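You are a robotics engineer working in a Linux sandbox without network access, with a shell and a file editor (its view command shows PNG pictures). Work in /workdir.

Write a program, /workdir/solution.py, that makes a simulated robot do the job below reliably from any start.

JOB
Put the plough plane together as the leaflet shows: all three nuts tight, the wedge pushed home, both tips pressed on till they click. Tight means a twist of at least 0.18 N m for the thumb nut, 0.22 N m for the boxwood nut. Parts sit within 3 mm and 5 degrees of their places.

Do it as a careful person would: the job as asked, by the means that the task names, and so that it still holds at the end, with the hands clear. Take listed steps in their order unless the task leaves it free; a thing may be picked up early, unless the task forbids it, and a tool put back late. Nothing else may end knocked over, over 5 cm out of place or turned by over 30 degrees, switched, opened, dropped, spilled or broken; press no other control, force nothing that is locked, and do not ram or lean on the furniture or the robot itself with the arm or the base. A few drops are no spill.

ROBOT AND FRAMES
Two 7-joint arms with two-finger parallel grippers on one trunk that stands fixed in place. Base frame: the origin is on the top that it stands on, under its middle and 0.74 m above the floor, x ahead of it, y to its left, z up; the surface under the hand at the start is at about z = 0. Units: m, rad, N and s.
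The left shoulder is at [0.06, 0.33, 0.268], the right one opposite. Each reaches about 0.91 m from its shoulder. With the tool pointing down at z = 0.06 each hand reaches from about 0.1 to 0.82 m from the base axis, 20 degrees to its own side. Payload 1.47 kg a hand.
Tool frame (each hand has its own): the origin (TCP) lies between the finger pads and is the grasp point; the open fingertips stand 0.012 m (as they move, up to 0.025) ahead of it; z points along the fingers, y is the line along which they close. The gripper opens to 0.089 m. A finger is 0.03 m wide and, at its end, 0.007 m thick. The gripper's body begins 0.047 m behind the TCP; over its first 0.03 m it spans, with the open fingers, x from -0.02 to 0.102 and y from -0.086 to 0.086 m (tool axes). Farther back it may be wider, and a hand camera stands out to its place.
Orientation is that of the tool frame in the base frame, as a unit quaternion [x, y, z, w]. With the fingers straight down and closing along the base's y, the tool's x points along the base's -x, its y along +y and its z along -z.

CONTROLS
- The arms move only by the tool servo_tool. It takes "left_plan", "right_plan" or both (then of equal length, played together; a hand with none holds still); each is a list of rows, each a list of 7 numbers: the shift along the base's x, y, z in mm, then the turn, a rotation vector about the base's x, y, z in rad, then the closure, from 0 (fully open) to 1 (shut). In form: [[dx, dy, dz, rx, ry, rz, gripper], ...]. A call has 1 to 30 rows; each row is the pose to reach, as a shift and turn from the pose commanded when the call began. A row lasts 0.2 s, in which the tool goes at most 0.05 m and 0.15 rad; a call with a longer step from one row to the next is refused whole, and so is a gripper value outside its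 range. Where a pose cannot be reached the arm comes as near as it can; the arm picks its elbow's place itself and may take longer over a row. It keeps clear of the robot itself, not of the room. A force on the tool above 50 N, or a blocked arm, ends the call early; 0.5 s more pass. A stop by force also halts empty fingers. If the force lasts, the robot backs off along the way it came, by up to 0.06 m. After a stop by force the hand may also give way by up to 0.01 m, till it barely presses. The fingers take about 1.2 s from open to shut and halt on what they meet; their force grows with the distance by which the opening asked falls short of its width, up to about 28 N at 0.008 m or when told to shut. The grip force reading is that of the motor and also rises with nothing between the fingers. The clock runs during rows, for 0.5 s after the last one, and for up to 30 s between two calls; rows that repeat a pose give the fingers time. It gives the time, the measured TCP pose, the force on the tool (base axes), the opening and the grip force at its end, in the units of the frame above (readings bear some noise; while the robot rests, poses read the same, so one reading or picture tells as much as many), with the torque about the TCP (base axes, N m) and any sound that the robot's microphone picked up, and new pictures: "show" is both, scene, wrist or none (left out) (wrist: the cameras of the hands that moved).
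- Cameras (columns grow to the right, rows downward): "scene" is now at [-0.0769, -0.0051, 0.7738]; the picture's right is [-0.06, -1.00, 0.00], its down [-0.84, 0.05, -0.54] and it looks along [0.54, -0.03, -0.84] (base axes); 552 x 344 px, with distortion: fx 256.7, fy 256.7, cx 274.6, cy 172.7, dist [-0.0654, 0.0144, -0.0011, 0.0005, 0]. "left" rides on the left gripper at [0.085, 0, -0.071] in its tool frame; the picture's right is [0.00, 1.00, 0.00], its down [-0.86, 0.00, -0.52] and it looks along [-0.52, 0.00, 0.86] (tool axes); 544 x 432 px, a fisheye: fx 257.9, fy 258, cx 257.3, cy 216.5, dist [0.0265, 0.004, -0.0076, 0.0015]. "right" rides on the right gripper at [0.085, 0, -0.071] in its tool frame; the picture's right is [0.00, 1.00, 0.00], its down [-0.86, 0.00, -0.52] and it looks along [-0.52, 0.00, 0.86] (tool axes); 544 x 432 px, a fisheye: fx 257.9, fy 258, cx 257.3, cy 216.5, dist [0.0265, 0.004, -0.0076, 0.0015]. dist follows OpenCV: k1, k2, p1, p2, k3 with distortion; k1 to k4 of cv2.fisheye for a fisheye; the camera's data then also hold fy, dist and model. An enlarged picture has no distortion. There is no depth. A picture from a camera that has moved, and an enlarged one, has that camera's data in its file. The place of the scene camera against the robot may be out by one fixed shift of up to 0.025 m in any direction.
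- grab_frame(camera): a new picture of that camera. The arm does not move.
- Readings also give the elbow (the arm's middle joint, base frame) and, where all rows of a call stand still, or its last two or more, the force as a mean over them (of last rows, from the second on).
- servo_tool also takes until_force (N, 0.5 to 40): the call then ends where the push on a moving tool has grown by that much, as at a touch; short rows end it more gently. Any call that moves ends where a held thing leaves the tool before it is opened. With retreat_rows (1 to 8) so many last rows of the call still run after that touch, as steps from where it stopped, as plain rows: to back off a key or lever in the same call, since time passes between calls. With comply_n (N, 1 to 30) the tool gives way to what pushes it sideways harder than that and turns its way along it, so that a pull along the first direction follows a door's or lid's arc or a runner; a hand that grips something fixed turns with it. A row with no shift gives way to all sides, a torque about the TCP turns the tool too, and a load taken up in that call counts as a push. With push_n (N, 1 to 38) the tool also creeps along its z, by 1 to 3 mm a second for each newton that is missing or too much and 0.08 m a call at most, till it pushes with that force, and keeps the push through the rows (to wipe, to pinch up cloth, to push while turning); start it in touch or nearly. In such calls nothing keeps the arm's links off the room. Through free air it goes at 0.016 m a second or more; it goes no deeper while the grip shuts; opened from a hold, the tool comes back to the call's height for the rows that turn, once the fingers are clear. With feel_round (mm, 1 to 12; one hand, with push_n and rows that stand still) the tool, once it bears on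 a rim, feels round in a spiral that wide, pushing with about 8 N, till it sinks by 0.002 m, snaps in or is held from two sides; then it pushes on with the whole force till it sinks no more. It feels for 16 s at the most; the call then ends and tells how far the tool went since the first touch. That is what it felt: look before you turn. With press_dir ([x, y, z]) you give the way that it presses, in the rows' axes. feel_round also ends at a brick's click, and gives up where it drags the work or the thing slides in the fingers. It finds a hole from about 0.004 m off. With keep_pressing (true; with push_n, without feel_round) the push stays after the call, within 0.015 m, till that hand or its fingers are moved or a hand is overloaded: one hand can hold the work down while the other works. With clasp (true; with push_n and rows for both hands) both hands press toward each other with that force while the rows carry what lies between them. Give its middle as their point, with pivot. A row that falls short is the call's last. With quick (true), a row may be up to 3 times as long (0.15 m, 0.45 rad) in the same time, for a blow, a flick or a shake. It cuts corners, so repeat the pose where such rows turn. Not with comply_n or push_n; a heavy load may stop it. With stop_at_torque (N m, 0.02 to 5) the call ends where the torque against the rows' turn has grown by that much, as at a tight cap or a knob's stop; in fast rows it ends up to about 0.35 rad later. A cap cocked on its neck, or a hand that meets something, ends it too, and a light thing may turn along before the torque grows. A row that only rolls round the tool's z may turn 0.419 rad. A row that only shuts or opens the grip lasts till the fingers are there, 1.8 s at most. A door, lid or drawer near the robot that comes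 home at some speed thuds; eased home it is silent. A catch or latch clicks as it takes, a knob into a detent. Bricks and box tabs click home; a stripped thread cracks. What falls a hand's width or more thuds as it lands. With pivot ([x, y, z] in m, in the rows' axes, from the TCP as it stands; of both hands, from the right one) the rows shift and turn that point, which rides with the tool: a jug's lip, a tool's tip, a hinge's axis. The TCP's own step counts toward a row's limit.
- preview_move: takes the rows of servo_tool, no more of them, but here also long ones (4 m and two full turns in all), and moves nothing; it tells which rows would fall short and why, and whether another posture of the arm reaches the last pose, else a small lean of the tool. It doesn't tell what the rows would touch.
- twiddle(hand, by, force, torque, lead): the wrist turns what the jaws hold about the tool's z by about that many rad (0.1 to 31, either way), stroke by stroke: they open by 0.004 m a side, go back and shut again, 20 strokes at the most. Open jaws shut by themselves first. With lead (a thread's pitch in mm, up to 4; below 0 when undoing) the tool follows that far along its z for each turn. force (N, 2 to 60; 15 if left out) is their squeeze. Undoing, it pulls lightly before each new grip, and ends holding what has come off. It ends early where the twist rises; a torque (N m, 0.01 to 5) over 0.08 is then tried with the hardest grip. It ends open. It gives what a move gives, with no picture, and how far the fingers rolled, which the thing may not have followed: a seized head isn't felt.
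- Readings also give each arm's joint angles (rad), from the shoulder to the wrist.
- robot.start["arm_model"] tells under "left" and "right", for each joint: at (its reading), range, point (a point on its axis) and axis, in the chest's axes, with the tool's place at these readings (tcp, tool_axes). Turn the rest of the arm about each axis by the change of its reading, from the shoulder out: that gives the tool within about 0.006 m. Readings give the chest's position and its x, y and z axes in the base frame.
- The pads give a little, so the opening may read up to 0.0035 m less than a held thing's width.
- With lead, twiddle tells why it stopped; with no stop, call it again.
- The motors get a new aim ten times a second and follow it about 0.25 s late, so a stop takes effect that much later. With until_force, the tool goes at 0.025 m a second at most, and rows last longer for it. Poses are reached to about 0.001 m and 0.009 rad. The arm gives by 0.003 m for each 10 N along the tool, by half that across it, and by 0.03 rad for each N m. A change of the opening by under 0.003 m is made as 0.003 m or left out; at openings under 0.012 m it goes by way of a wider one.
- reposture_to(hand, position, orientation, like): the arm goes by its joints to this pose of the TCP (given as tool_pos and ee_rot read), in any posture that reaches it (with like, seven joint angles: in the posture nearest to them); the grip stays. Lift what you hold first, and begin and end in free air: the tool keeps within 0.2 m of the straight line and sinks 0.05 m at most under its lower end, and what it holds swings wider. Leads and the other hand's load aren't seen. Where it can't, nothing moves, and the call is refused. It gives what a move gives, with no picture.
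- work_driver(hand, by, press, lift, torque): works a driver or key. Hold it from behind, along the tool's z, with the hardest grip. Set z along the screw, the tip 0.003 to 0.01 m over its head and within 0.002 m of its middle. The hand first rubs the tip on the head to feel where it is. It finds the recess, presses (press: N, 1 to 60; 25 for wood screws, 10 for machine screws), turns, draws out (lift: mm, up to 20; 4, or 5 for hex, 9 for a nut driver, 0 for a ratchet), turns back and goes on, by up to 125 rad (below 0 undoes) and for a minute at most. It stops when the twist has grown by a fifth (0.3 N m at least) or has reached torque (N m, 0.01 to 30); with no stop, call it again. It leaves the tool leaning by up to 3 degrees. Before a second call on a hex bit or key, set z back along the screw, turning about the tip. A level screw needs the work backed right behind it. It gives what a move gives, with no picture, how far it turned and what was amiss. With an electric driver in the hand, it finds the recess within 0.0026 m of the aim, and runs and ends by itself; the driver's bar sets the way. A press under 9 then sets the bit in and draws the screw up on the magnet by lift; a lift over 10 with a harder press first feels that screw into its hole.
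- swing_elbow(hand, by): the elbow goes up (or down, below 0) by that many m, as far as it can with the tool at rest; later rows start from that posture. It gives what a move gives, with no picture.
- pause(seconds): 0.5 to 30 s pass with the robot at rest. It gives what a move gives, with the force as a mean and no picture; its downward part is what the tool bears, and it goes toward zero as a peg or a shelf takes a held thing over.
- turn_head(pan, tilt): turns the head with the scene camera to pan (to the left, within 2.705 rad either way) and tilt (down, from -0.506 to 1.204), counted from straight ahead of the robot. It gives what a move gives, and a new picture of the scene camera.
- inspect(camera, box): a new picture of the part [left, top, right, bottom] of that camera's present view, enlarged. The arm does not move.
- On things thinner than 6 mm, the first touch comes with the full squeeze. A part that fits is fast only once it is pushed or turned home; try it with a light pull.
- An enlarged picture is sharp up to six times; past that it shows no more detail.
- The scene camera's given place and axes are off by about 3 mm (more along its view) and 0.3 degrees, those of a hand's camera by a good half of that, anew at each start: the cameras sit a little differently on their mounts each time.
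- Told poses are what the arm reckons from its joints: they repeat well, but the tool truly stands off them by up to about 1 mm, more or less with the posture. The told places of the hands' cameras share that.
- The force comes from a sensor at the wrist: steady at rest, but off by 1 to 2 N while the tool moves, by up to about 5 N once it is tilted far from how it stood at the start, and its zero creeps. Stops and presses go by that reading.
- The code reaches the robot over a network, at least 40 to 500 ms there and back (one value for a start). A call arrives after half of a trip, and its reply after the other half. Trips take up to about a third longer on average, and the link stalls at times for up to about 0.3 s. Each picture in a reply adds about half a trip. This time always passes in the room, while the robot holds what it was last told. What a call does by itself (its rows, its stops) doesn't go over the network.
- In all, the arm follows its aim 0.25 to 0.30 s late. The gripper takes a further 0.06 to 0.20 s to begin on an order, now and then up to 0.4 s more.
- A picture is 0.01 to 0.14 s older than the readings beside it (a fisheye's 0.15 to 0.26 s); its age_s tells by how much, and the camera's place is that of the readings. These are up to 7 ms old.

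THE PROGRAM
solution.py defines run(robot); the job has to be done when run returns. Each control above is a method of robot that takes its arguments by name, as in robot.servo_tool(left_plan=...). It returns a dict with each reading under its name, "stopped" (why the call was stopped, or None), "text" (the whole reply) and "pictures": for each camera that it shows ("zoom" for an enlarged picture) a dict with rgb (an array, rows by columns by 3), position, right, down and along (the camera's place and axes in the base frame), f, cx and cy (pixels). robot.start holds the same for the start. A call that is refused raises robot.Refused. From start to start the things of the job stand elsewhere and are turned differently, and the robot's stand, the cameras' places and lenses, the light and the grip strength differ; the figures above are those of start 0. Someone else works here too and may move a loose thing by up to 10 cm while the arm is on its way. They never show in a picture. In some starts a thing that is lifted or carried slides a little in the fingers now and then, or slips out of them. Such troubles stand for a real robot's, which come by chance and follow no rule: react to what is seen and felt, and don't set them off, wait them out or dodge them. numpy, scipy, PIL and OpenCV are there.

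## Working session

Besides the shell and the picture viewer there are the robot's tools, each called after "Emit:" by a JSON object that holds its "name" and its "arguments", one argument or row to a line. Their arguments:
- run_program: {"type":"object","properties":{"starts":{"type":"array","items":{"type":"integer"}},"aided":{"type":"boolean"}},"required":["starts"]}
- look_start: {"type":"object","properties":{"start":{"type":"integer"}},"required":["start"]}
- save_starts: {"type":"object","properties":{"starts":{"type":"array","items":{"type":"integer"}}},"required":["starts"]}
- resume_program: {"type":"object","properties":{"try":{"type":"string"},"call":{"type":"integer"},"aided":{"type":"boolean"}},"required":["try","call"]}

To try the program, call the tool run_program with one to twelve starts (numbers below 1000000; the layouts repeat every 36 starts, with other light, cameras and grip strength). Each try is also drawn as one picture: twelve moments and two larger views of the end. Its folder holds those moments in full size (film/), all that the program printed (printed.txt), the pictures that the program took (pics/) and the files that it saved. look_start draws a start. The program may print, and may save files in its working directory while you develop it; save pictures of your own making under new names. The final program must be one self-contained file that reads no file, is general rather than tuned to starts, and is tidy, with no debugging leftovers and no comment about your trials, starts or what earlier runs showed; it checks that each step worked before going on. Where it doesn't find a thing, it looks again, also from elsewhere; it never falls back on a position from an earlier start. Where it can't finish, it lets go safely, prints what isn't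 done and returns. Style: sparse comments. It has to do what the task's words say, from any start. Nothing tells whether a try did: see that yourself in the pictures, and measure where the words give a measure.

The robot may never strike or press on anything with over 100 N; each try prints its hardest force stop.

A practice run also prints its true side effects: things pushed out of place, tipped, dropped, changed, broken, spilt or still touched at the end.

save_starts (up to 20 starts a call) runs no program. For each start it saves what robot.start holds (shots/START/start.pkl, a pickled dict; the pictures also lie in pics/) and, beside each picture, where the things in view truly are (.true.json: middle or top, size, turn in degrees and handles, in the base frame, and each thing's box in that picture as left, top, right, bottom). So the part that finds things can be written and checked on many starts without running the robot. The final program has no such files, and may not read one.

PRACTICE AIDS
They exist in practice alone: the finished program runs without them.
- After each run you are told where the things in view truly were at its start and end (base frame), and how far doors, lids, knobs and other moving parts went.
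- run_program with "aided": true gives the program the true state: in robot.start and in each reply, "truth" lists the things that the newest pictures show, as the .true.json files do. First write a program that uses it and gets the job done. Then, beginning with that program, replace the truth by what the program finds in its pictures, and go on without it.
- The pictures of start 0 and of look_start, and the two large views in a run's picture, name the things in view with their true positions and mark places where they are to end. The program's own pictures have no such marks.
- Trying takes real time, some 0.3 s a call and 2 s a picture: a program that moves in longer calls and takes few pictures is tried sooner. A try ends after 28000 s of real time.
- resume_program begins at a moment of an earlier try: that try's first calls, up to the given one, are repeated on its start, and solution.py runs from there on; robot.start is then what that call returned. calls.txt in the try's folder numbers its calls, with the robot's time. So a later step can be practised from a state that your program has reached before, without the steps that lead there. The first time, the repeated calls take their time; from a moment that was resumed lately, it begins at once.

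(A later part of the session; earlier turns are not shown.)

```bash
cd /workdir && cat dev/f_find.py dev/g_plan.py
```

```text
# ---------------------------------------------------------------- finding things

class Chart:
    """What the pictures from one place show, laid out on the table's plane."""

    def __init__(self, views, middle, half, cell, things=(), balls=()):
        self.views, self.eye, self.cell = views, views[0].pose.p, cell
        n = int(np.ceil(half / cell / 2))
        self.size = 4 * n
        self.corner = middle[:2] - 2 * n * cell
        axis = (4 * np.arange(n) + 1.5) * cell
        ground = grid(self.corner[0] + axis, self.corner[1] + axis, [0]).reshape(n, n, 3)
        image, best = np.zeros((self.size, self.size, 3), np.float32), np.zeros((self.size, self.size), np.float32)
        for view in views:
            uv = view.project(ground)
            frame = vec(*view.rgb.shape[1::-1])
            inner = np.minimum(uv, frame - 1 - uv).min(-1) * view.inside(uv)
            blur = 0.4 * cell / view.pixel(middle)
            rgb = cv2.GaussianBlur(view.rgb, (0, 0), blur) if blur > 0.5 else view.rgb
            uv, inner = (cv2.resize(x.astype(np.float32), best.shape) for x in (uv, inner))
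            inner[cv2.erode(inner, np.ones((7, 7))) <= 0] = 0
            image[inner > best] = np.log(cv2.remap(rgb, uv, None, cv2.INTER_LINEAR)[inner > best] + 8.0)
            best = np.maximum(best, inner)
        self.open = (best > 0) & ~self.cover([*things, *views[0].blockers], balls)
        self.edges = self.directions(image) * (cv2.erode(best, np.ones((7, 7))) > 0)
        r, g, b = np.moveaxis(image - self.background(image), -1, 0)
        light = (r + g + b) / 3
        tints = {"red": r - g > 0.16, "yellow": (g - b > 0.13) & (r - g < 0.22),
                 "white": (light > 0.22) & (g - b < 0.16), "dark": (light < -0.28) & (r - g < 0.14)}
        tints["brass"] = tints["yellow"] | tints["white"]
        self.tint = {name: mask & self.open for name, mask in tints.items()}

    def background(self, image):
        size = (max(8, int(self.size * self.cell / 0.006)),) * 2
        small, seen = (cv2.resize(x, size, interpolation=cv2.INTER_AREA) for x in (image, self.open.astype(np.float32)))
        seen = seen > 0.99
        ground = usual = np.median(small[seen], 0) if seen.any() else np.zeros(3)
        for limit in (0.5, 0.25, 0.15):
            d = small - ground
            weight = (seen & (np.abs(d.mean(2)) < limit) & (np.ptp(d, axis=2) < 0.2)).astype(np.float32)[..., None]
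            total, share = (ndimage.gaussian_filter(x, (5, 5, 0)) for x in (small * weight, weight))
            ground = (total + 0.002 * usual) / (share + 0.002)
        return cv2.resize(ground.astype(np.float32), self.open.shape)

    @staticmethod
    def directions(image):
        """For eight directions, how clearly an edge runs that way near each cell."""
        gx, gy = (cv2.Sobel(cv2.GaussianBlur(image, (0, 0), 0.7), cv2.CV_32F, dy, 1 - dy) / 8 for dy in (0, 1))
        xx, yy, xy = (gx * gx).sum(2), (gy * gy).sum(2), (gx * gy).sum(2)
        strength, normal = np.sqrt(xx + yy), 0.5 * np.arctan2(2 * xy, xx - yy)
        strength = np.maximum(strength - 0.02, 0) / (strength + 0.05)
        return np.array([cv2.GaussianBlur(cv2.dilate(strength * np.maximum(0, -np.cos(2 * (normal - a))) ** 2, np.ones((2, 2))), (0, 0), 0.8)
                         for a in np.arange(8, dtype=np.float32) * np.float32(np.pi / 8)])

    def cells(self, points):
        """Where the sight lines through these points meet the table."""
        stretch = self.eye[2] / np.maximum(self.eye[2] - points[..., 2:], 0.03 * self.eye[2])
        return (self.eye[:2] + (points[..., :2] - self.eye[:2]) * stretch - self.corner) / self.cell

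    def cover(self, things, balls=()):
        mask = np.zeros((self.size, self.size), np.uint8)
        patches = [face for shape, pose in things for face in pose(shape.faces)]
        for ball in balls:
            across = Rotation.align_vectors([ball[:3] - self.eye], [UP])[0].apply([level(a) for a in ROUND[::2]])
            patches += [ball[:3] + 1.1 * ball[3] * across] * bool(norm(ball[:3] - self.eye) > 2 * ball[3])
        for patch in patches:
            if patch[:, 2].min() < self.eye[2]:
                cv2.fillConvexPoly(mask, np.rint(self.cells(patch)[:, ::-1]).astype(np.int32), 1)
        return mask > 0

    def spots(self, mask, grow):
        near = cv2.dilate(mask.astype(np.uint8), np.ones((2 * int(grow / self.cell) + 1,) * 2))
        found = np.argwhere(near[::2, ::2]) * 2 * self.cell + self.corner
        return np.c_[found, np.zeros(len(found))]

    def scan(self, shape, rests, spots, count, apart):
        """The most promising poses of a shape that lies in one of these ways at one of these spots."""
        if not len(spots):
            return []
        best, which = np.zeros(len(spots)), np.zeros(len(spots), int)
        groups = np.unique(np.floor(spots[:, :2] / (0.3 * self.eye[2])) @ [1000, 1], return_inverse=True)[1]
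        for group in range(groups.max() + 1):
            chosen = np.flatnonzero(groups == group)
            centre = spots[chosen].mean(0)
            offsets = ((spots[chosen] - centre)[:, :2] / self.cell).astype(np.float32)
            for i, rest in enumerate(rests):
                pose = rest.shifted(centre)
                points, along = shape.samples(pose.inv()(self.eye), 4 * self.cell)
                every = len(points) // 100 + 1
                points, along = pose(points[::every]), along[::every] @ pose.m.T
                at = self.cells(points)
                way = self.cells(points + 1e-4 * along) - at
                layer = np.rint(np.arctan2(way[:, 1], way[:, 0]) * 8 / np.pi).astype(int) % 8
                stretch = (self.eye[2] / (self.eye[2] - points[:, 2:])).astype(np.float32)
                at = np.clip((at + 0.5).astype(np.float32) + offsets[:, None] * stretch, 0, self.size - 1).astype(np.int32)
                seen = self.open[at[..., 0], at[..., 1]]
                score = (self.edges[layer, at[..., 0], at[..., 1]] * seen).sum(1) / np.maximum(seen.sum(1), 0.7 * len(points))
                better = chosen[score > best[chosen]]
                which[better], best[better] = i, score[score > best[chosen]]
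        out = []
        while len(out) < count and best.max() > 0.12:
            i = np.argmax(best)
            out.append(rests[which[i]].shifted(spots[i]))
            self.scores = getattr(self, 'scores', []) + [best[i]]  #DBG
            best[norm(spots - spots[i]) < apart] = 0
        return out

    def facing(self, point, radius):
        """The pictures that are needed to take in this place."""
        room = [np.minimum(uv, vec(*v.rgb.shape[1::-1]) - uv).min() * v.pixel(point) for v in self.views for uv in [v.project(point)]]
        order = np.argsort(room)[::-1]
        return [self.views[i] for i in (order[:1] if max(room) > radius else order[:3]) if room[i] > -radius]


def turns(count, middle=(0, 0, 0)):
    return [flat([0, 0, 0], a) * Pose(-np.array(middle) * [1, 1, 0]) for a in np.arange(count) * 2 * np.pi / count]


def fixture(chart, shape, rests, spots, things=(), rise=0.0):
    """The best pose of a large fixed thing, and its support."""
    size = norm(np.ptp(shape.faces.reshape(-1, 3), axis=0)) / 2
    return best_of(fit(chart.facing(pose.p, size), shape, pose, 3 * chart.cell, 3 * chart.cell / size, rise, others=things)
                   for pose in chart.scan(shape, rests, spots, 3, 0.02))


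def propped(kind):
    """The ways in which a part may lie with one side, or all of it, on something else."""
    out = []
    for rest in turns(24, kind.middle):
        out += [rest.shifted(UP * z) for z in (0.008, 0.016)]
        for tilted in (rest.turned(level(a) * tilt, np.zeros(3)) for a in ROUND[::3] for tilt in (0.25, 0.48)):
            out.append(tilted.shifted(-UP * tilted(kind.corners)[:, 2].min()))
    return out


def candidates(chart, room, kind, count, loose=False):
    """Poses at which a part of this kind may lie, each with its merit."""
    spots = chart.spots(cv2.erode(chart.tint[kind.colour].astype(np.uint8), np.ones((2, 2))), 0.012)
    spots = spots[room.far_things(spots) > 0.005]
    if not loose:
        spots = spots[room.near_things(spots + 0.003 * UP, table=False) > 0.004]
    rests = propped(kind) if loose else turns(1 if kind.round else int(2.5 * kind.radius / chart.cell), kind.middle)
    out = []
    for pose in chart.scan(kind.shape, rests, spots, count, 0.004 if loose else 0.012):
        views = chart.facing(pose(kind.middle), kind.radius)
        pose, support = fit(views, kind.shape, pose, 3 * chart.cell, 0 if kind.round else 3 * chart.cell / kind.radius,
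                            0.004 * loose, 0.15 * loose, room.shapes())
        patch = chart.cover([(kind.shape, pose)])
        seen = (patch & chart.open).sum() / max(1, patch.sum())
        if room.near_things(pose(kind.corners)).min() > -0.005:
            out.append(((support - 0.08 * loose) * min(1.0, 0.4 + seen), kind, pose, chart))
    return out


def detect(views, middle, half, wanted, room, balls=()):
    """Add to the room the parts, at most so many of each kind, that these pictures show."""
    charts, pool, found = {}, [], []
    things = room.shapes(RACK)
    for kind, count in wanted.items():
        cell = 0.0025 if kind is STOCK else 0.0012
        if cell not in charts:
            charts[cell] = Chart(views, middle, half, cell, things, balls)
        pool += candidates(charts[cell], room, kind, 2 * count + 4)
    for late in (False, True):
        if late and STOP in wanted:
            pool += candidates(charts[0.0012], room, STOP, 4, True)
        for merit, kind, pose, chart in sorted(pool, key=lambda c: -c[0] - 3 * c[1].radius):
            if merit < (0.5 if late else 0.62 if kind is not STOP else 9) or sum(p.kind is kind for p in found) >= wanted[kind]:
                continue
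            patch = chart.cover([(kind.shape, pose)])
            share = chart.tint[kind.colour][patch].sum() / max((patch & chart.open).sum(), 0.5 * patch.sum(), 1)
            note('cand', kind.name, pose.p, round(merit, 2), round(share, 2))  #DBG
            if share > (0.18 if kind is TIP else 0.35):
                found.append(Part(kind, pose))
                found[-1].support = merit  #DBG
                for other in charts.values():
                    taken = cv2.dilate(other.cover([(kind.shape, pose)]).astype(np.uint8), np.ones((3, 3))) > 0
                    other.tint = {name: mask & ~taken for name, mask in other.tint.items()}
    room.parts += found
    return found


# ---------------------------------------------------------------- choosing grips

SLACK = 0.008
STANCES = [(lean, 0) for lean in (0, .15, .3, .5, .7, .9, 1.1, -.25, -.5)] + [(0, edge) for edge in (.006, -.006, .011, -.011)]


class Grasp:
    """A hand and its pose in the frame of the part that it takes."""

    def __init__(self, hand, grip, floor, yaw, lean, edge):
        point, _, self.width, low = grip
        m = pointing(yaw, lean)
        self.hand, self.stance, self.askew = hand, (id(grip), lean, edge), abs(lean) + 50 * abs(edge)
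        edge -= 0.015 * np.clip(lean / 0.8, -1, 1)
        height = max(low, floor + np.clip(low, 0.0003, 0.0015) + (0.015 - abs(edge)) * abs(np.sin(lean)))
        self.tool = Pose(point + UP * height - m @ [edge, 0, finger_reach(self.width)], m)


def backed(pose, by=0.045):
    """The pose from which a hand comes down to this one."""
    return pose.shifted(unit(UP - pose.m[:, 2]) * by)


def rate(rig, h, poses, width, skip=None):
    """How awkward each pose is for this hand; infinite where it cannot go."""
    cost = np.full(len(poses), np.inf)
    p, m = stacked(poses)
    spare = np.minimum(*(rig.hand_clearance(h, p + unit(UP - m[:, :, 2]) * d, m, width, skip) for d in (0, 0.015)))
    for swivel in (0.0, 0.45, -0.45, 0.9):
        todo = np.flatnonzero((spare > 0) & (cost > 0.6 * abs(swivel) + 0.5))
        if len(todo):
            q, sound = rig.arms[h].postures([poses[i] for i in todo], swivel)
            todo, q = todo[sound], q[sound]
        if len(todo):
            room = rig.clearance(h, q, width, other=False)
            price = (0.12 * q[:, 6] ** 2 + 0.6 * abs(swivel) + 20 * np.maximum(0, 0.04 - room)
                     + 2 * np.maximum(0, 0.9 - q[:, 3]) + np.where(room < 0.014, np.inf, 0))
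            cost[todo] = np.minimum(cost[todo], price)
    return cost + 300 * np.maximum(0, 0.005 - spare)


def blind(room, part, poses):
    """Whether something hides the part from the camera of a hand that is about to come down to each pose."""
    eyes = np.array([backed(x)(CAMERA.p) for x in poses])
    lines = part.middle + np.linspace(0.1, 0.7, 13)[:, None, None] * (eyes - part.middle)
    return room.near_things(lines, part).min(0) < 0.002


def grasps(rig, part, grips, stances, hands=HANDS):
    """The workable grasps on a part, each with its cost."""
    out, floor = [], -part.pose.p[2] if part.kind is WASHER else 0.0
    for h in hands:
        walled = 0.4 * (rig.room.fence.inv()(rig.arms[h].shoulder)[1] > 0.15)
        for rank, grip in enumerate(grips):
            options = [Grasp(h, grip, floor, yaw, *stance) for yaw in (ROUND if grip[1] is None else [grip[1]]) for stance in stances]
            poses = [part.pose * g.tool for g in options]
            costs = rate(rig, h, poses, grip[2] + SLACK, part) + 1.2 * blind(rig.room, part, poses)
            out += [(cost + walled + 0.15 * rank + 1.5 * g.askew, g) for cost, g in zip(costs, options) if cost < np.inf]
    return sorted(out, key=lambda pair: pair[0])
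```

```bash
cd /workdir && grep "twidd" runs/0[12]*/log.txt runs/030*/log.txt | grep "lead=1.0 " | sed 's/log.txt: *#[0-9]* t[0-9.]* r[0-9]* twidd//; s/ F\[.*w0/ w0/' | cut -c1-200
```

```text
runs/018_start19/ by=6.28 lead=1.0 torque=0.25 p[0.4997,-0.0319,0.1202] w0.0384 g0.0 fingers rolled: 6.283 strokes: 4
runs/018_start19/ by=6.28 lead=1.0 torque=0.25 p[0.4992,-0.0313,0.1201] w0.0389 g0.0 fingers rolled: 6.283 strokes: 4
runs/019_start19/ by=3 lead=1.0 torque=0.25 p[0.5025,-0.0314,0.1127] w0.038 g0.1 fingers rolled: 0.192 strokes: 2 stopped: the twist at the wrist rose to the torque asked for
runs/027_start73/ by=3 lead=1.0 torque=0.25 p[0.4987,0.0302,0.1129] w0.0383 g0.1 fingers rolled: 0.471 strokes: 2 stopped: the twist at the wrist rose to the torque asked for
runs/027_start79/ by=3 lead=1.0 torque=0.25 p[0.4502,-0.0312,0.1132] w0.0385 g0.1 fingers rolled: 1.012 strokes: 2 stopped: the twist at the wrist rose to the torque asked for
runs/027_start85/ by=3 lead=1.0 torque=0.25 p[0.5503,-0.0311,0.1142] w0.0384 g0.1 fingers rolled: 0.349 strokes: 2 stopped: the twist at the wrist rose to the torque asked for
runs/027_start91/ by=3 lead=1.0 torque=0.25 p[0.4989,-0.0304,0.1144] w0.0384 g0.0 fingers rolled: 0.332 strokes: 2 stopped: the twist at the wrist rose to the torque asked for
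```

View /workdir/runs/031_start110/film.png

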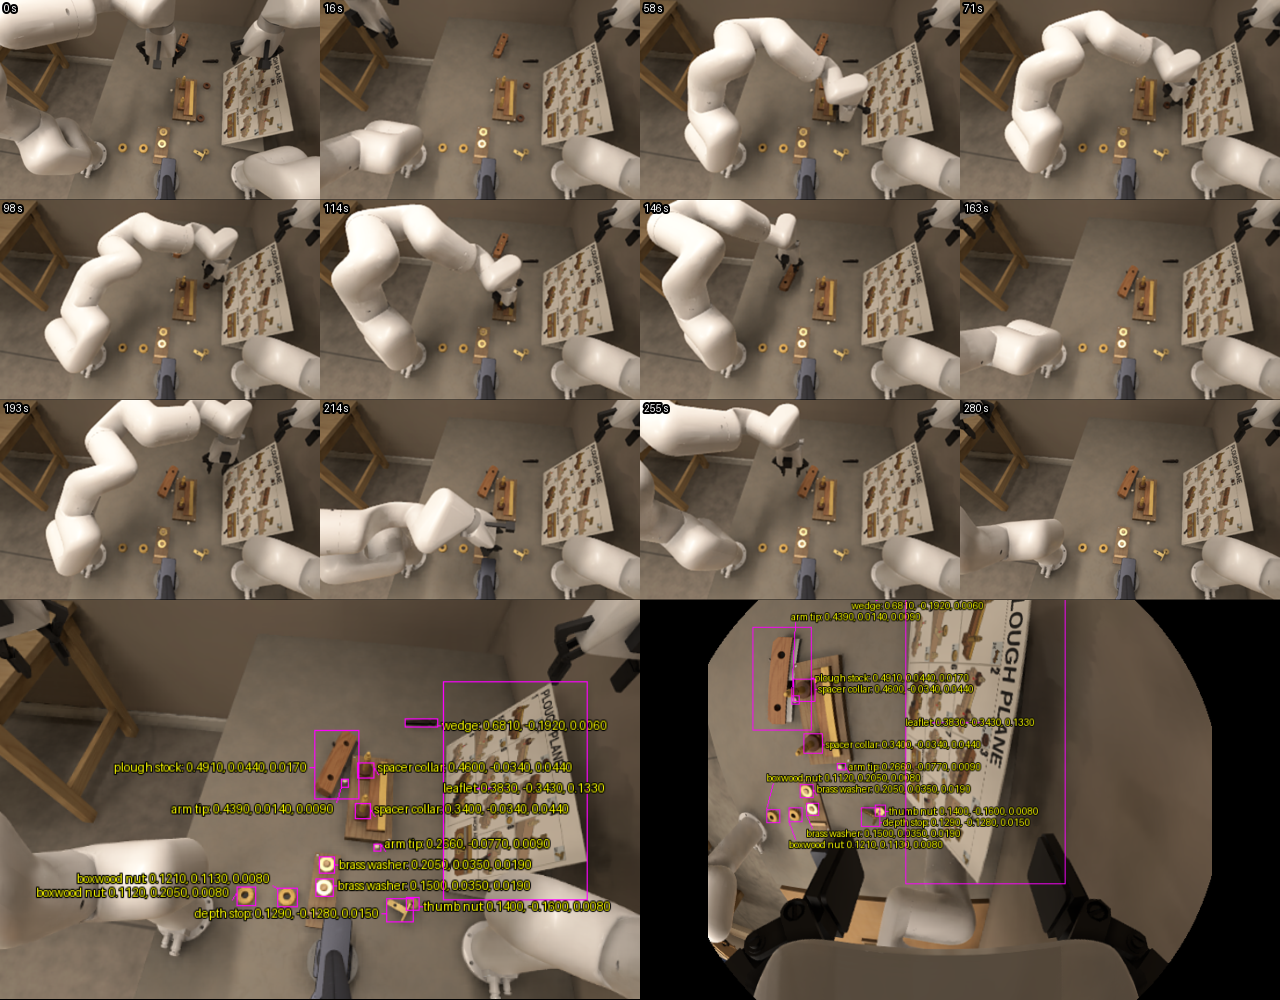

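```bash
cd /workdir && for r in runs/02[5-9]* runs/03[01]*; do n=$(grep -c "== pick" $r/log.txt); d=$(grep -c "left the tool" $r/log.txt); echo -n "${r#runs/}:$n/$d "; done; echo; grep -B6 -A3 "left the tool" runs/*/log.txt | grep -v "inspect" | cut -c1-230
```

```text
025_start19:0/0 026_start37:0/0 026_start38:0/0 026_start44:0/0 026_start45:0/0 026_start46:0/0 026_start49:0/0 026_start53:0/0 026_start57:0/0 026_start60:0/0 026_start65:0/0 026_start71:0/0 026_start72:0/0 027_start73:25/5 027_start79:12/0 027_start85:15/0 027_start91:14/0 028_start101:22/0 028_start107:6/0 028_start108:8/1 028_start74:19/0 028_start81:23/0 028_start82:15/0 028_start89:9/0 028_start96:16/0 029_start107:2/0 029_start108:2/0 029_start81:2/0 029_start89:2/0 030_start107:7/0 030_start108:6/0 030_start81:7/0 030_start89:7/0 031_start110:5/1 031_start116:14/0 031_start117:15/0 031_start118:16/0 031_start125:14/0 031_start132:5/0 031_start137:17/0 031_start143:14/0 
runs/027_start73/log.txt-  #147 t323.9 r688 servo right_plan=2 p[0.7417,-0.0366,0.0884] F[-0.5,-0.2,0.2] T[0.03,-0.07,-0.03] w0.0261 g0.0
runs/027_start73/log.txt-== pick brass washer [ 0.75 -0.03  0.02] [(np.float64(0.46), 'right', 0.3), (np.float64(0.46), 'right', 0.15)]
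runs/027_start73/log.txt-  #148 t326.7 r693 servo right_plan=3 p[0.7465,-0.0362,0.087] F[-0.5,0.2,0.3] T[0.0,-0.07,-0.03] w0.0261 g0.2
runs/027_start73/log.txt-  #149 t328.0 r694 servo right_plan=1 p[0.7462,-0.0361,0.0868] F[-0.4,0.3,0.2] T[-0.04,-0.06,-0.03] w0.0441 g0.1
runs/027_start73/log.txt-look brass washer [-0.52  0.17 -0.00] -0.0 0.85 tilt 0.0 [brass truth-seen [1.72 0.43 0.00] tilt 0]
runs/027_start73/log.txt-  #151 t330.8 r698 servo right_plan=6 until_force=6 p[0.7491,-0.0348,0.0418] F[-0.9,0.1,0.2] T[-0.02,-0.13,-0.04] w0.0441 g0.1
runs/027_start73/log.txt:  #152 t332.5 r700 servo right_plan=1 p[0.7505,-0.0355,0.0487] F[-0.2,-0.1,2.4] T[-0.05,-0.05,-0.03] w0.0 g17.7 stopped in row 1 (right hand): the held thing left the tool; the commanded pose is now the me
runs/027_start73/log.txt-FAILED the fingers did not catch the brass washer ['pick:1549', 'take:1407']
runs/027_start73/log.txt-  #153 t334.0 r701 servo right_plan=1 p[0.7504,-0.0354,0.0473] F[-0.7,0.1,0.3] T[-0.03,-0.09,-0.03] w0.0261 g0.0
runs/027_start73/log.txt-  #154 t335.1 r702 servo right_plan=2 p[0.7471,-0.0367,0.0916] F[-0.6,-0.5,0.1] T[0.05,-0.08,-0.03] w0.0261 g0.1
runs/027_start73/log.txt-== pick brass washer [ 0.75 -0.03  0.02] [(np.float64(0.44), 'right', 0.15), (np.float64(0.45), 'right', 0.15)]
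runs/027_start73/log.txt-  #155 t337.6 r705 servo right_plan=3 p[0.7398,-0.037,0.0876] F[-1.0,0.0,0.2] T[0.0,-0.14,-0.04] w0.0261 g0.0
runs/027_start73/log.txt-  #156 t338.9 r706 servo right_plan=1 p[0.7397,-0.037,0.0872] F[-0.6,0.0,0.3] T[-0.01,-0.08,-0.04] w0.0441 g0.0
runs/027_start73/log.txt-look brass washer [ 0.53  0.16 -0.00] 0.0 0.76 tilt 0.0 [brass truth-seen [2.19 0.28 0.00] tilt 0]
runs/027_start73/log.txt-  #158 t341.7 r711 servo right_plan=7 until_force=6 p[0.749,-0.0339,0.043] F[-0.4,0.0,0.4] T[-0.01,-0.05,-0.03] w0.0441 g0.0
runs/027_start73/log.txt:  #159 t343.4 r713 servo right_plan=1 p[0.7501,-0.0366,0.0501] F[-1.7,-2.3,3.5] T[-0.06,0.0,-0.02] w0.0 g16.1 stopped in row 1 (right hand): the held thing left the tool; the commanded pose is now the meas
runs/027_start73/log.txt-FAILED the fingers did not catch the brass washer ['pick:1549', 'take:1407']
runs/027_start73/log.txt-  #160 t345.3 r715 servo right_plan=1 p[0.7497,-0.0365,0.05] F[-0.4,0.0,0.2] T[-0.01,-0.05,-0.03] w0.0261 g0.0
runs/027_start73/log.txt-  #161 t346.4 r717 servo right_plan=2 p[0.7429,-0.0375,0.0921] F[-0.8,-0.5,0.0] T[0.07,-0.1,-0.03] w0.0261 g0.1
runs/027_start73/log.txt-== pick brass washer [ 0.75 -0.03  0.02] [(np.float64(0.46), 'right', 0.3), (np.float64(0.46), 'right', 0.3)]
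runs/027_start73/log.txt-  #162 t350.5 r722 servo right_plan=9 p[0.7444,-0.0406,0.0862] F[-0.5,-0.1,0.4] T[-0.01,-0.06,-0.07] w0.0261 g0.0
runs/027_start73/log.txt-  #163 t351.7 r724 servo right_plan=1 p[0.7444,-0.0405,0.0862] F[-0.4,0.0,0.5] T[-0.02,-0.03,-0.07] w0.0441 g0.0
runs/027_start73/log.txt-look brass washer [-0.26  0.28 -0.00] -0.0 0.79 tilt 0.0 [brass truth-seen [ 2.45 -0.00  0.00] tilt 0]
runs/027_start73/log.txt-  #165 t354.5 r728 servo right_plan=6 until_force=6 p[0.7493,-0.0357,0.0443] F[-0.5,0.4,0.4] T[-0.07,-0.04,-0.08] w0.0441 g0.1
runs/027_start73/log.txt:  #166 t356.1 r730 servo right_plan=1 p[0.7493,-0.035,0.0504] F[-1.9,-0.2,2.5] T[-0.05,-0.05,-0.08] w0.0 g16.0 stopped in row 1 (right hand): the held thing left the tool; the commanded pose is now the mea
runs/027_start73/log.txt-FAILED the fingers did not catch the brass washer ['pick:1549', 'take:1407']
runs/027_start73/log.txt-  #167 t357.7 r732 servo right_plan=1 p[0.7492,-0.0352,0.0482] F[-0.5,-0.1,1.1] T[-0.04,-0.03,-0.07] w0.0261 g0.1
runs/027_start73/log.txt-  #168 t358.8 r733 servo right_plan=2 p[0.7458,-0.0414,0.0928] F[-0.7,0.2,0.4] T[-0.06,-0.07,-0.08] w0.0261 g0.2
--
runs/027_start73/log.txt-  #175 t372.1 r751 servo right_plan=2 p[0.7419,-0.0355,0.0877] F[-0.6,-0.3,0.4] T[0.04,-0.08,0.0] w0.0261 g0.1
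runs/027_start73/log.txt-== pick brass washer [ 0.75 -0.03  0.02] [(np.float64(0.46), 'right', 0.3), (np.float64(0.46), 'right', 0.3)]
runs/027_start73/log.txt-  #176 t375.9 r757 servo right_plan=7 p[0.7468,-0.0377,0.0868] F[-0.7,-0.1,0.2] T[0.0,-0.1,-0.03] w0.0261 g0.2
runs/027_start73/log.txt-  #177 t377.1 r758 servo right_plan=1 p[0.7469,-0.0377,0.0868] F[-0.7,0.1,0.2] T[-0.02,-0.1,-0.03] w0.0441 g0.2
runs/027_start73/log.txt-look brass washer [ 0.24 -0.71 -0.00] -0.0 0.88 tilt 0.0 [brass truth-seen [ 1.32 -0.38  0.00] tilt 0]
runs/027_start73/log.txt-  #179 t379.9 r763 servo right_plan=6 until_force=6 p[0.7499,-0.036,0.0423] F[-0.5,-0.1,0.1] T[0.01,-0.06,-0.02] w0.0441 g0.0
runs/027_start73/log.txt:  #180 t381.6 r765 servo right_plan=1 p[0.7508,-0.0337,0.0486] F[-0.9,0.4,1.6] T[-0.05,-0.1,-0.03] w0.0 g15.7 stopped in row 1 (right hand): the held thing left the tool; the commanded pose is now the meas
runs/027_start73/log.txt-FAILED the fingers did not catch the brass washer ['pick:1549', 'take:1407']
runs/027_start73/log.txt-  #181 t383.1 r767 servo right_plan=1 p[0.7509,-0.0345,0.0466] F[-0.7,0.0,0.6] T[-0.01,-0.07,-0.03] w0.0261 g0.1
runs/027_start73/log.txt-  #182 t384.3 r769 servo right_plan=2 p[0.7478,-0.0358,0.0924] F[-0.9,0.1,0.1] T[-0.01,-0.12,-0.03] w0.0261 g0.1
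runs/027_start73/log.txt-== pick brass washer [ 0.75 -0.04  0.02] [(np.float64(0.46), 'right', 0.3), (np.float64(0.46), 'right', 0.3)]
runs/027_start73/log.txt-  #183 t387.6 r773 servo right_plan=6 p[0.7457,-0.0363,0.0857] F[-0.5,0.0,0.2] T[-0.01,-0.07,-0.01] w0.0261 g0.0
runs/027_start73/log.txt-  #184 t388.9 r775 servo right_plan=1 p[0.7457,-0.0364,0.0855] F[-0.5,0.2,0.2] T[-0.04,-0.08,-0.01] w0.0441 g0.2
runs/027_start73/log.txt-look brass washer [-0.20 -0.27 -0.00] -0.0 0.84 tilt 0.0 [brass truth-seen [ 1.52 -0.11  0.00] tilt 0]
runs/027_start73/log.txt-  #186 t391.6 r779 servo right_plan=6 until_force=6 p[0.7501,-0.0369,0.0422] F[-0.4,-0.1,0.2] T[0.01,-0.06,0.0] w0.0441 g0.1
runs/027_start73/log.txt:  #187 t393.7 r782 servo right_plan=1 p[0.7498,-0.0342,0.0483] F[-1.4,1.7,0.9] T[-0.17,-0.18,-0.04] w0.0 g17.9 stopped in row 1 (right hand): the held thing left the tool; the commanded pose is now the mea
runs/027_start73/log.txt-FAILED the fingers did not catch the brass washer ['pick:1549', 'take:1407']
runs/027_start73/log.txt-  #188 t394.9 r783 servo right_plan=1 p[0.7508,-0.0364,0.0464] F[-0.6,-0.9,1.4] T[-0.04,-0.09,0.0] w0.0261 g0.6
runs/027_start73/log.txt-  #189 t396.0 r785 servo right_plan=2 p[0.7468,-0.0357,0.0913] F[-0.6,-0.1,0.0] T[0.02,-0.08,0.0] w0.0261 g0.1
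--
runs/028_start108/log.txt-== pick spacer collar [ 0.48 -0.15  0.00] [(np.float64(0.0), 'right', (0, 0)), (np.float64(0.0), 'right', (0, 0))]
runs/028_start108/log.txt-  #32 t92.7 r208 servo right_plan=9 p[0.4805,-0.1525,0.0739] F[0.2,-0.2,-0.1] T[0.02,0.02,0.0] w0.0451 g0.2
runs/028_start108/log.txt-look spacer collar [-1.56  2.24  0.00] -0.0 0.69 tilt 0.0 [space truth-seen [ 2.18  0.29 -0.00] tilt 0]
runs/028_start108/log.txt-  #34 t96.7 r215 servo right_plan=6 until_force=6 p[0.479,-0.1502,0.0281] F[0.2,-0.2,0.2] T[0.03,0.02,0.01] w0.0451 g0.0
runs/028_start108/log.txt-  #35 t98.3 r217 servo right_plan=1 p[0.4791,-0.1501,0.0286] F[0.5,-0.2,0.9] T[0.03,0.08,0.01] w0.0378 g27.7
runs/028_start108/log.txt-    TRUTH new spacer collar [508.00 -88.00   6.00] yaw -16.0 tilt 0
runs/028_start108/log.txt:  #36 t100.8 r222 servo right_plan=9 p[0.532,-0.0265,0.1504] F[0.0,0.0,-0.4] T[-0.02,0.0,0.02] w0.0 g18.3 heard: thud stopped in row 7 (right hand): the held thing left the tool; the commanded pose is now
runs/028_start108/log.txt-FAILED the part slipped out of the fingers ['slide_on:1688', 'bring:1605', 'go:1244', 'travel:915', 'follow:738', 'servo:725', 'check_hold:730']
runs/028_start108/log.txt-  #37 t102.9 r224 servo right_plan=1 p[0.532,-0.0265,0.1507] F[0.0,-0.1,-0.4] T[0.02,0.0,0.01] w0.0448 g0.1
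runs/028_start108/log.txt-  #38 t104.5 r226 servo right_plan=2 p[0.5321,-0.0274,0.2006] F[0.2,-0.5,0.0] T[0.08,0.02,0.0] w0.0448 g0.2
--
runs/031_start110/log.txt-  #62 t146.4 r358 servo left_plan=7 p[0.521,0.1447,0.0873] F[0.0,-0.1,0.7] T[0.01,-0.01,0.0] w0.0517 g0.0
runs/031_start110/log.txt-look stock [ 0.87 -0.32 -0.00] -0.23 0.9 tilt 0.0 [stock truth-seen [-1.22 -0.89  0.00] tilt 0]
runs/031_start110/log.txt-  #64 t149.4 r363 servo left_plan=6 until_force=6 p[0.5209,0.1457,0.043] F[-0.1,0.2,0.5] T[-0.04,-0.02,-0.01] w0.0517 g0.0
runs/031_start110/log.txt-  #65 t151.2 r368 servo left_plan=1 p[0.5211,0.1465,0.043] F[0.0,-0.2,0.8] T[0.01,-0.05,-0.01] w0.0439 g27.4
runs/031_start110/log.txt-    TRUTH new plough stock [491.00  44.00  17.00] yaw -15.0 tilt 156
runs/031_start110/log.txt-    TRUTH new arm tip [439.00  14.00   9.00] yaw 45.0 tilt 0
runs/031_start110/log.txt:  #66 t153.3 r373 servo left_plan=26 p[0.519,0.1417,0.2028] F[-0.7,0.1,0.7] T[-0.02,-0.12,0.0] w0.0037 g1.9 stopped in row 5 (left hand): the held thing left the tool; the commanded pose is now the measur
runs/031_start110/log.txt-FAILED the part slipped out of the fingers ['slide_on:1737', 'bring:1654', 'go:1281', 'travel:934', 'follow:758', 'servo:745', 'check_hold:750']
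runs/031_start110/log.txt-  #67 t155.1 r375 servo left_plan=1 p[0.5188,0.1419,0.2029] F[-0.3,-0.1,0.6] T[0.0,-0.06,0.0] w0.052 g0.1
runs/031_start110/log.txt-  #68 t156.6 r378 servo left_plan=3 p[0.5199,0.1436,0.1999] F[-0.3,-0.3,0.8] T[0.04,-0.06,-0.01] w0.052 g0.1
```

```bash
cd /workdir && cat dev/a_geom.py dev/b_arm.py | grep -v "^$" | head -230
```

```text
import cv2
import numpy as np
from scipy import ndimage
from scipy.spatial.transform import Rotation
HANDS = ("left", "right")
UP = np.array([0.0, 0.0, 1.0])
MM = 0.001
ROUND = np.arange(24) * np.pi / 12
class Failed(Exception):
    """A step did not work."""
class Missing(Failed):
    """A part is not where it was thought to be."""
    def __init__(self, part, what):
        super().__init__(f"the {part.kind.name} {what}")
        self.part = part
class Awkward(Failed):
    """The hand cannot go on with the hold that it has."""
class Hopeless(Failed):
    """There is no point in trying again."""
# ---------------------------------------------------------------- geometry
def vec(*values):
    return np.array(values, float)
def norm(v):
    return np.linalg.norm(v, axis=-1)
def unit(v):
    v = np.asarray(v, float)
    return v / np.maximum(norm(v), 1e-12)[..., None]
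def rot(v):
    return Rotation.from_rotvec(np.array(v, float)).as_matrix()
def rotvec(m):
    return Rotation.from_matrix(m).as_rotvec()
def wrap(a):
    return (a + np.pi) % (2 * np.pi) - np.pi
def heading(v):
    return np.arctan2(v[1], v[0])
def level(a):
    return vec(np.cos(a), np.sin(a), 0)
class Pose:
    def __init__(self, p=(0, 0, 0), m=None):
        self.p = np.array(p, float)
        self.m = np.eye(3) if m is None else np.array(m, float)
    def __call__(self, points):
        return np.asarray(points, float) @ self.m.T + self.p
    def __mul__(self, other):
        return Pose(self(other.p), self.m @ other.m)
    def inv(self):
        return Pose(-self.m.T @ self.p, self.m.T)
    def shifted(self, d):
        return Pose(self.p + d, self.m)
    def turned(self, w, about=None):
        about = self.p if about is None else about
        return Pose(about + rot(w) @ (self.p - about), rot(w) @ self.m)
    def toward(self, other, t):
        return Pose(self.p + t * (other.p - self.p), rot(t * rotvec(other.m @ self.m.T)) @ self.m)
    def gap(self, other):
        return norm(other.p - self.p), norm(rotvec(other.m @ self.m.T))
    @property
    def yaw(self):
        return np.arctan2(self.m[1, 0] - self.m[0, 1], self.m[0, 0] + self.m[1, 1])
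    @property
    def tilt(self):
        return np.arccos(min(1.0, abs(self.m[2, 2])))
def stacked(poses):
    return np.array([x.p for x in poses]), np.array([x.m for x in poses])
def flat(p, yaw=0.0):
    return Pose(p, rot(UP * yaw))
def pointing(yaw, lean=0.0):
    """Tool axes with the camera toward `yaw` and the fingers leant that way by `lean`."""
    return rot(UP * yaw) @ rot([0, -lean, 0]) @ np.diag([1.0, -1.0, -1.0])
def grid(xs, ys, zs):
    return np.stack(np.meshgrid(xs, ys, zs, indexing="ij"), -1).reshape(-1, 3).astype(float)
# ---------------------------------------------------------------- the robot's body and the room
OPEN = 0.089
CAMERA = Pose([0.08504, 0, -0.07027], [[0, -0.8559, -0.5172], [1, 0, 0], [0, -0.5172, 0.8559]])
def finger_reach(width):
    """How far the fingertips stand ahead of the TCP at this opening."""
    side = 0.0355 - (OPEN - width) / 2
    return np.sqrt(0.055 ** 2 - side ** 2) - 0.030
def hand_balls(width):
    """The gripper as rows of x, y, z, radius in the tool frame."""
    tip, half = finger_reach(width), width / 2
    groups = [(grid([-.012, -.004, .004, .012], [-half - .0035, half + .0035], tip - vec(.003, .010, .019, .03)), .0038),
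              (grid([-.0045, .0045], [-half - .009, half + .009], tip - vec(.017, .027)), .0052),
              (grid([-.008, .008], [-half - .011, half + .011], tip - vec(.042, .052)), .0095),
              (grid([0], [-half - .022, half + .022], [tip - .062]), .020),
              (grid([-.009, .009], [-half - .031, half + .031], [tip - .066]), .012),
              (grid([-.012, .012], [-.024, 0, .024], [-.061]), .014),
              (grid([0], [-.04, .04], [-.08]), .026),
              (grid([0], [-.02, .02], [-.085, -.12]), .038),
              (grid([-.045, .05], [0], [-.095]), .022),
              (grid([.087], [0], [-.082]), .024)]
    return np.vstack([np.c_[p, np.full(len(p), r)] for p, r in groups])
class Arm:
    """Kinematics of one arm, for many postures at once."""
    def __init__(self, model, chest, side):
        self.at = np.array(model["at"])
        self.low, self.high = np.array(model["range"]).T
        self.points = np.array(model["point"]) + chest
        self.axes = unit(model["axis"])
        self.cross = np.array([np.cross(a, np.eye(3)).T for a in self.axes])
        self.tool = Pose(np.array(model["tcp"]) + chest, Rotation.from_matrix(np.array(model["tool_axes"]).T).as_matrix())
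        self.side = side
        self.shoulder, top, elbow, wrist, flange = self.points[[1, 2, 3, 4, 6]]
        out = self.axes * side
        upper = unit(top - self.shoulder)
        fore = self.axes[4] * np.sign(self.axes[4] @ (wrist - elbow))
        knee = wrist - fore * (fore @ (wrist - elbow))
        z = self.tool.m[:, 2]
        s = self.shoulder
        balls = [(0, s - .22 * UP, .07), (0, s - .14 * UP, .055), (0, s - .07 * UP, .06), (1, s, .062),
                 (2, s - .08 * out[1], .06), (2, s - .05 * out[1] + .09 * upper, .06), (2, s + .17 * upper, .052),
                 (3, s + .22 * upper + .03 * out[3], .052), (3, elbow + .075 * out[3], .055), (4, elbow, .055),
                 (4, knee, .055), (4, knee + .07 * fore, .05), (4, knee + .14 * fore, .048),
                 (5, knee + .2 * fore + .015 * out[5], .046), (5, knee + .27 * fore + .045 * out[5], .04),
                 (5, wrist + .04 * out[5], .048), (6, wrist, .048), (6, flange - .10 * z, .052),
                 (6, flange - .05 * z, .045), (6, flange, .043)]
        self.links = [b[0] for b in balls]
        self.centres = np.array([b[1] for b in balls])
        self.radii = np.array([b[2] for b in balls])
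    def frames(self, q):
        a = np.atleast_2d(q) - self.at
        k = self.cross
        turns = np.eye(3) + np.sin(a)[..., None, None] * k + (1 - np.cos(a))[..., None, None] * (k @ k)
        shifts = self.points - np.einsum("njab,jb->nja", turns, self.points)
        m, t = [np.tile(np.eye(3), (len(a), 1, 1))], [np.zeros((len(a), 3))]
        for j in range(7):
            t.append(t[-1] + np.einsum("nab,nb->na", m[-1], shifts[:, j]))
            m.append(m[-1] @ turns[:, j])
        return np.stack(m, 1), np.stack(t, 1)
    def forward(self, q):
        m, t = self.frames(q)
        return m[:, 7] @ self.tool.p + t[:, 7], m[:, 7] @ self.tool.m
    def solve(self, q, p, m, steps=25, hold=()):
        """Least-change inverse kinematics, as the servo does it; the joints in `hold` stay."""
        q = np.array(np.atleast_2d(q), float)
        for step in range(steps + 1):
            fm, ft = self.frames(q)
            here = fm[:, 7] @ self.tool.p + ft[:, 7]
            turn = Rotation.from_matrix(m @ (fm[:, 7] @ self.tool.m).transpose(0, 2, 1)).as_rotvec()
            miss = np.c_[p - here, 0.3 * turn]
            if step == steps or norm(miss).max() < 2e-4:
                return q, norm(miss)
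            axes = np.einsum("njab,jb->nja", fm[:, :7], self.axes)
            origins = np.einsum("njab,jb->nja", fm[:, :7], self.points) + ft[:, :7]
            jac = np.concatenate([np.cross(axes, here[:, None] - origins), 0.3 * axes], 2)
            jac[:, list(hold)] = 0
            dq = (jac @ np.linalg.solve(jac.transpose(0, 2, 1) @ jac + 1e-4 * np.eye(6), miss[..., None]))[..., 0]
            q += dq / np.maximum(1, np.abs(dq).max(1, keepdims=True) / 0.4)
    def postures(self, poses, swivel=0.0):
        """Elbow-up postures for these poses, and which of them are sound."""
        p, m = stacked(poses)
        d = p - 0.2 * m[:, :, 2] - self.shoulder
        bearing = np.arctan2(d[:, 1], d[:, 0])
        q = np.tile(vec(0, 0.2, 0, 2.0, 0, 1.0, 0), (len(p), 1))
        q[:, 0] = -self.side * bearing - 0.8 * swivel
        q[:, 2] = swivel
        q[:, 6] = -self.side * wrap(bearing - np.arctan2(m[:, 1, 0] + m[:, 0, 1], m[:, 0, 0] - m[:, 1, 1]))
        q, miss = self.solve(q, p, m, hold=[2])
        q[:, 6] = wrap(q[:, 6])
        return q, (miss < 1e-3) & self.within(q)
    def within(self, q):
        return ((q > self.low + 0.06) & (q < self.high - 0.06)).all(-1) & (q[..., 3] > 0.62)
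    def balls(self, q):
        m, t = self.frames(q)
        return np.einsum("nkab,kb->nka", m[:, self.links], self.centres) + t[:, self.links]
def box_distance(points, pose, low, high):
    d = pose.inv()(points)
    d = np.maximum(np.array(low) - d, d - np.array(high))
    return norm(np.maximum(d, 0)) + np.minimum(d.max(-1), 0)
def rod_distance(points, a, b, radius):
    a, b = np.array(a, float), np.array(b, float)
    t = np.clip((points - a) @ (b - a) / ((b - a) @ (b - a)), 0, 1)
    return norm(points - a - t[..., None] * (b - a)) - radius
def drum_distance(points, centre, radius, height):
    d = points - centre
    d = np.stack([norm(d[..., :2]) - radius, d[..., 2] - height], -1)
    return norm(np.maximum(d, 0)) + np.minimum(d.max(-1), 0)
```

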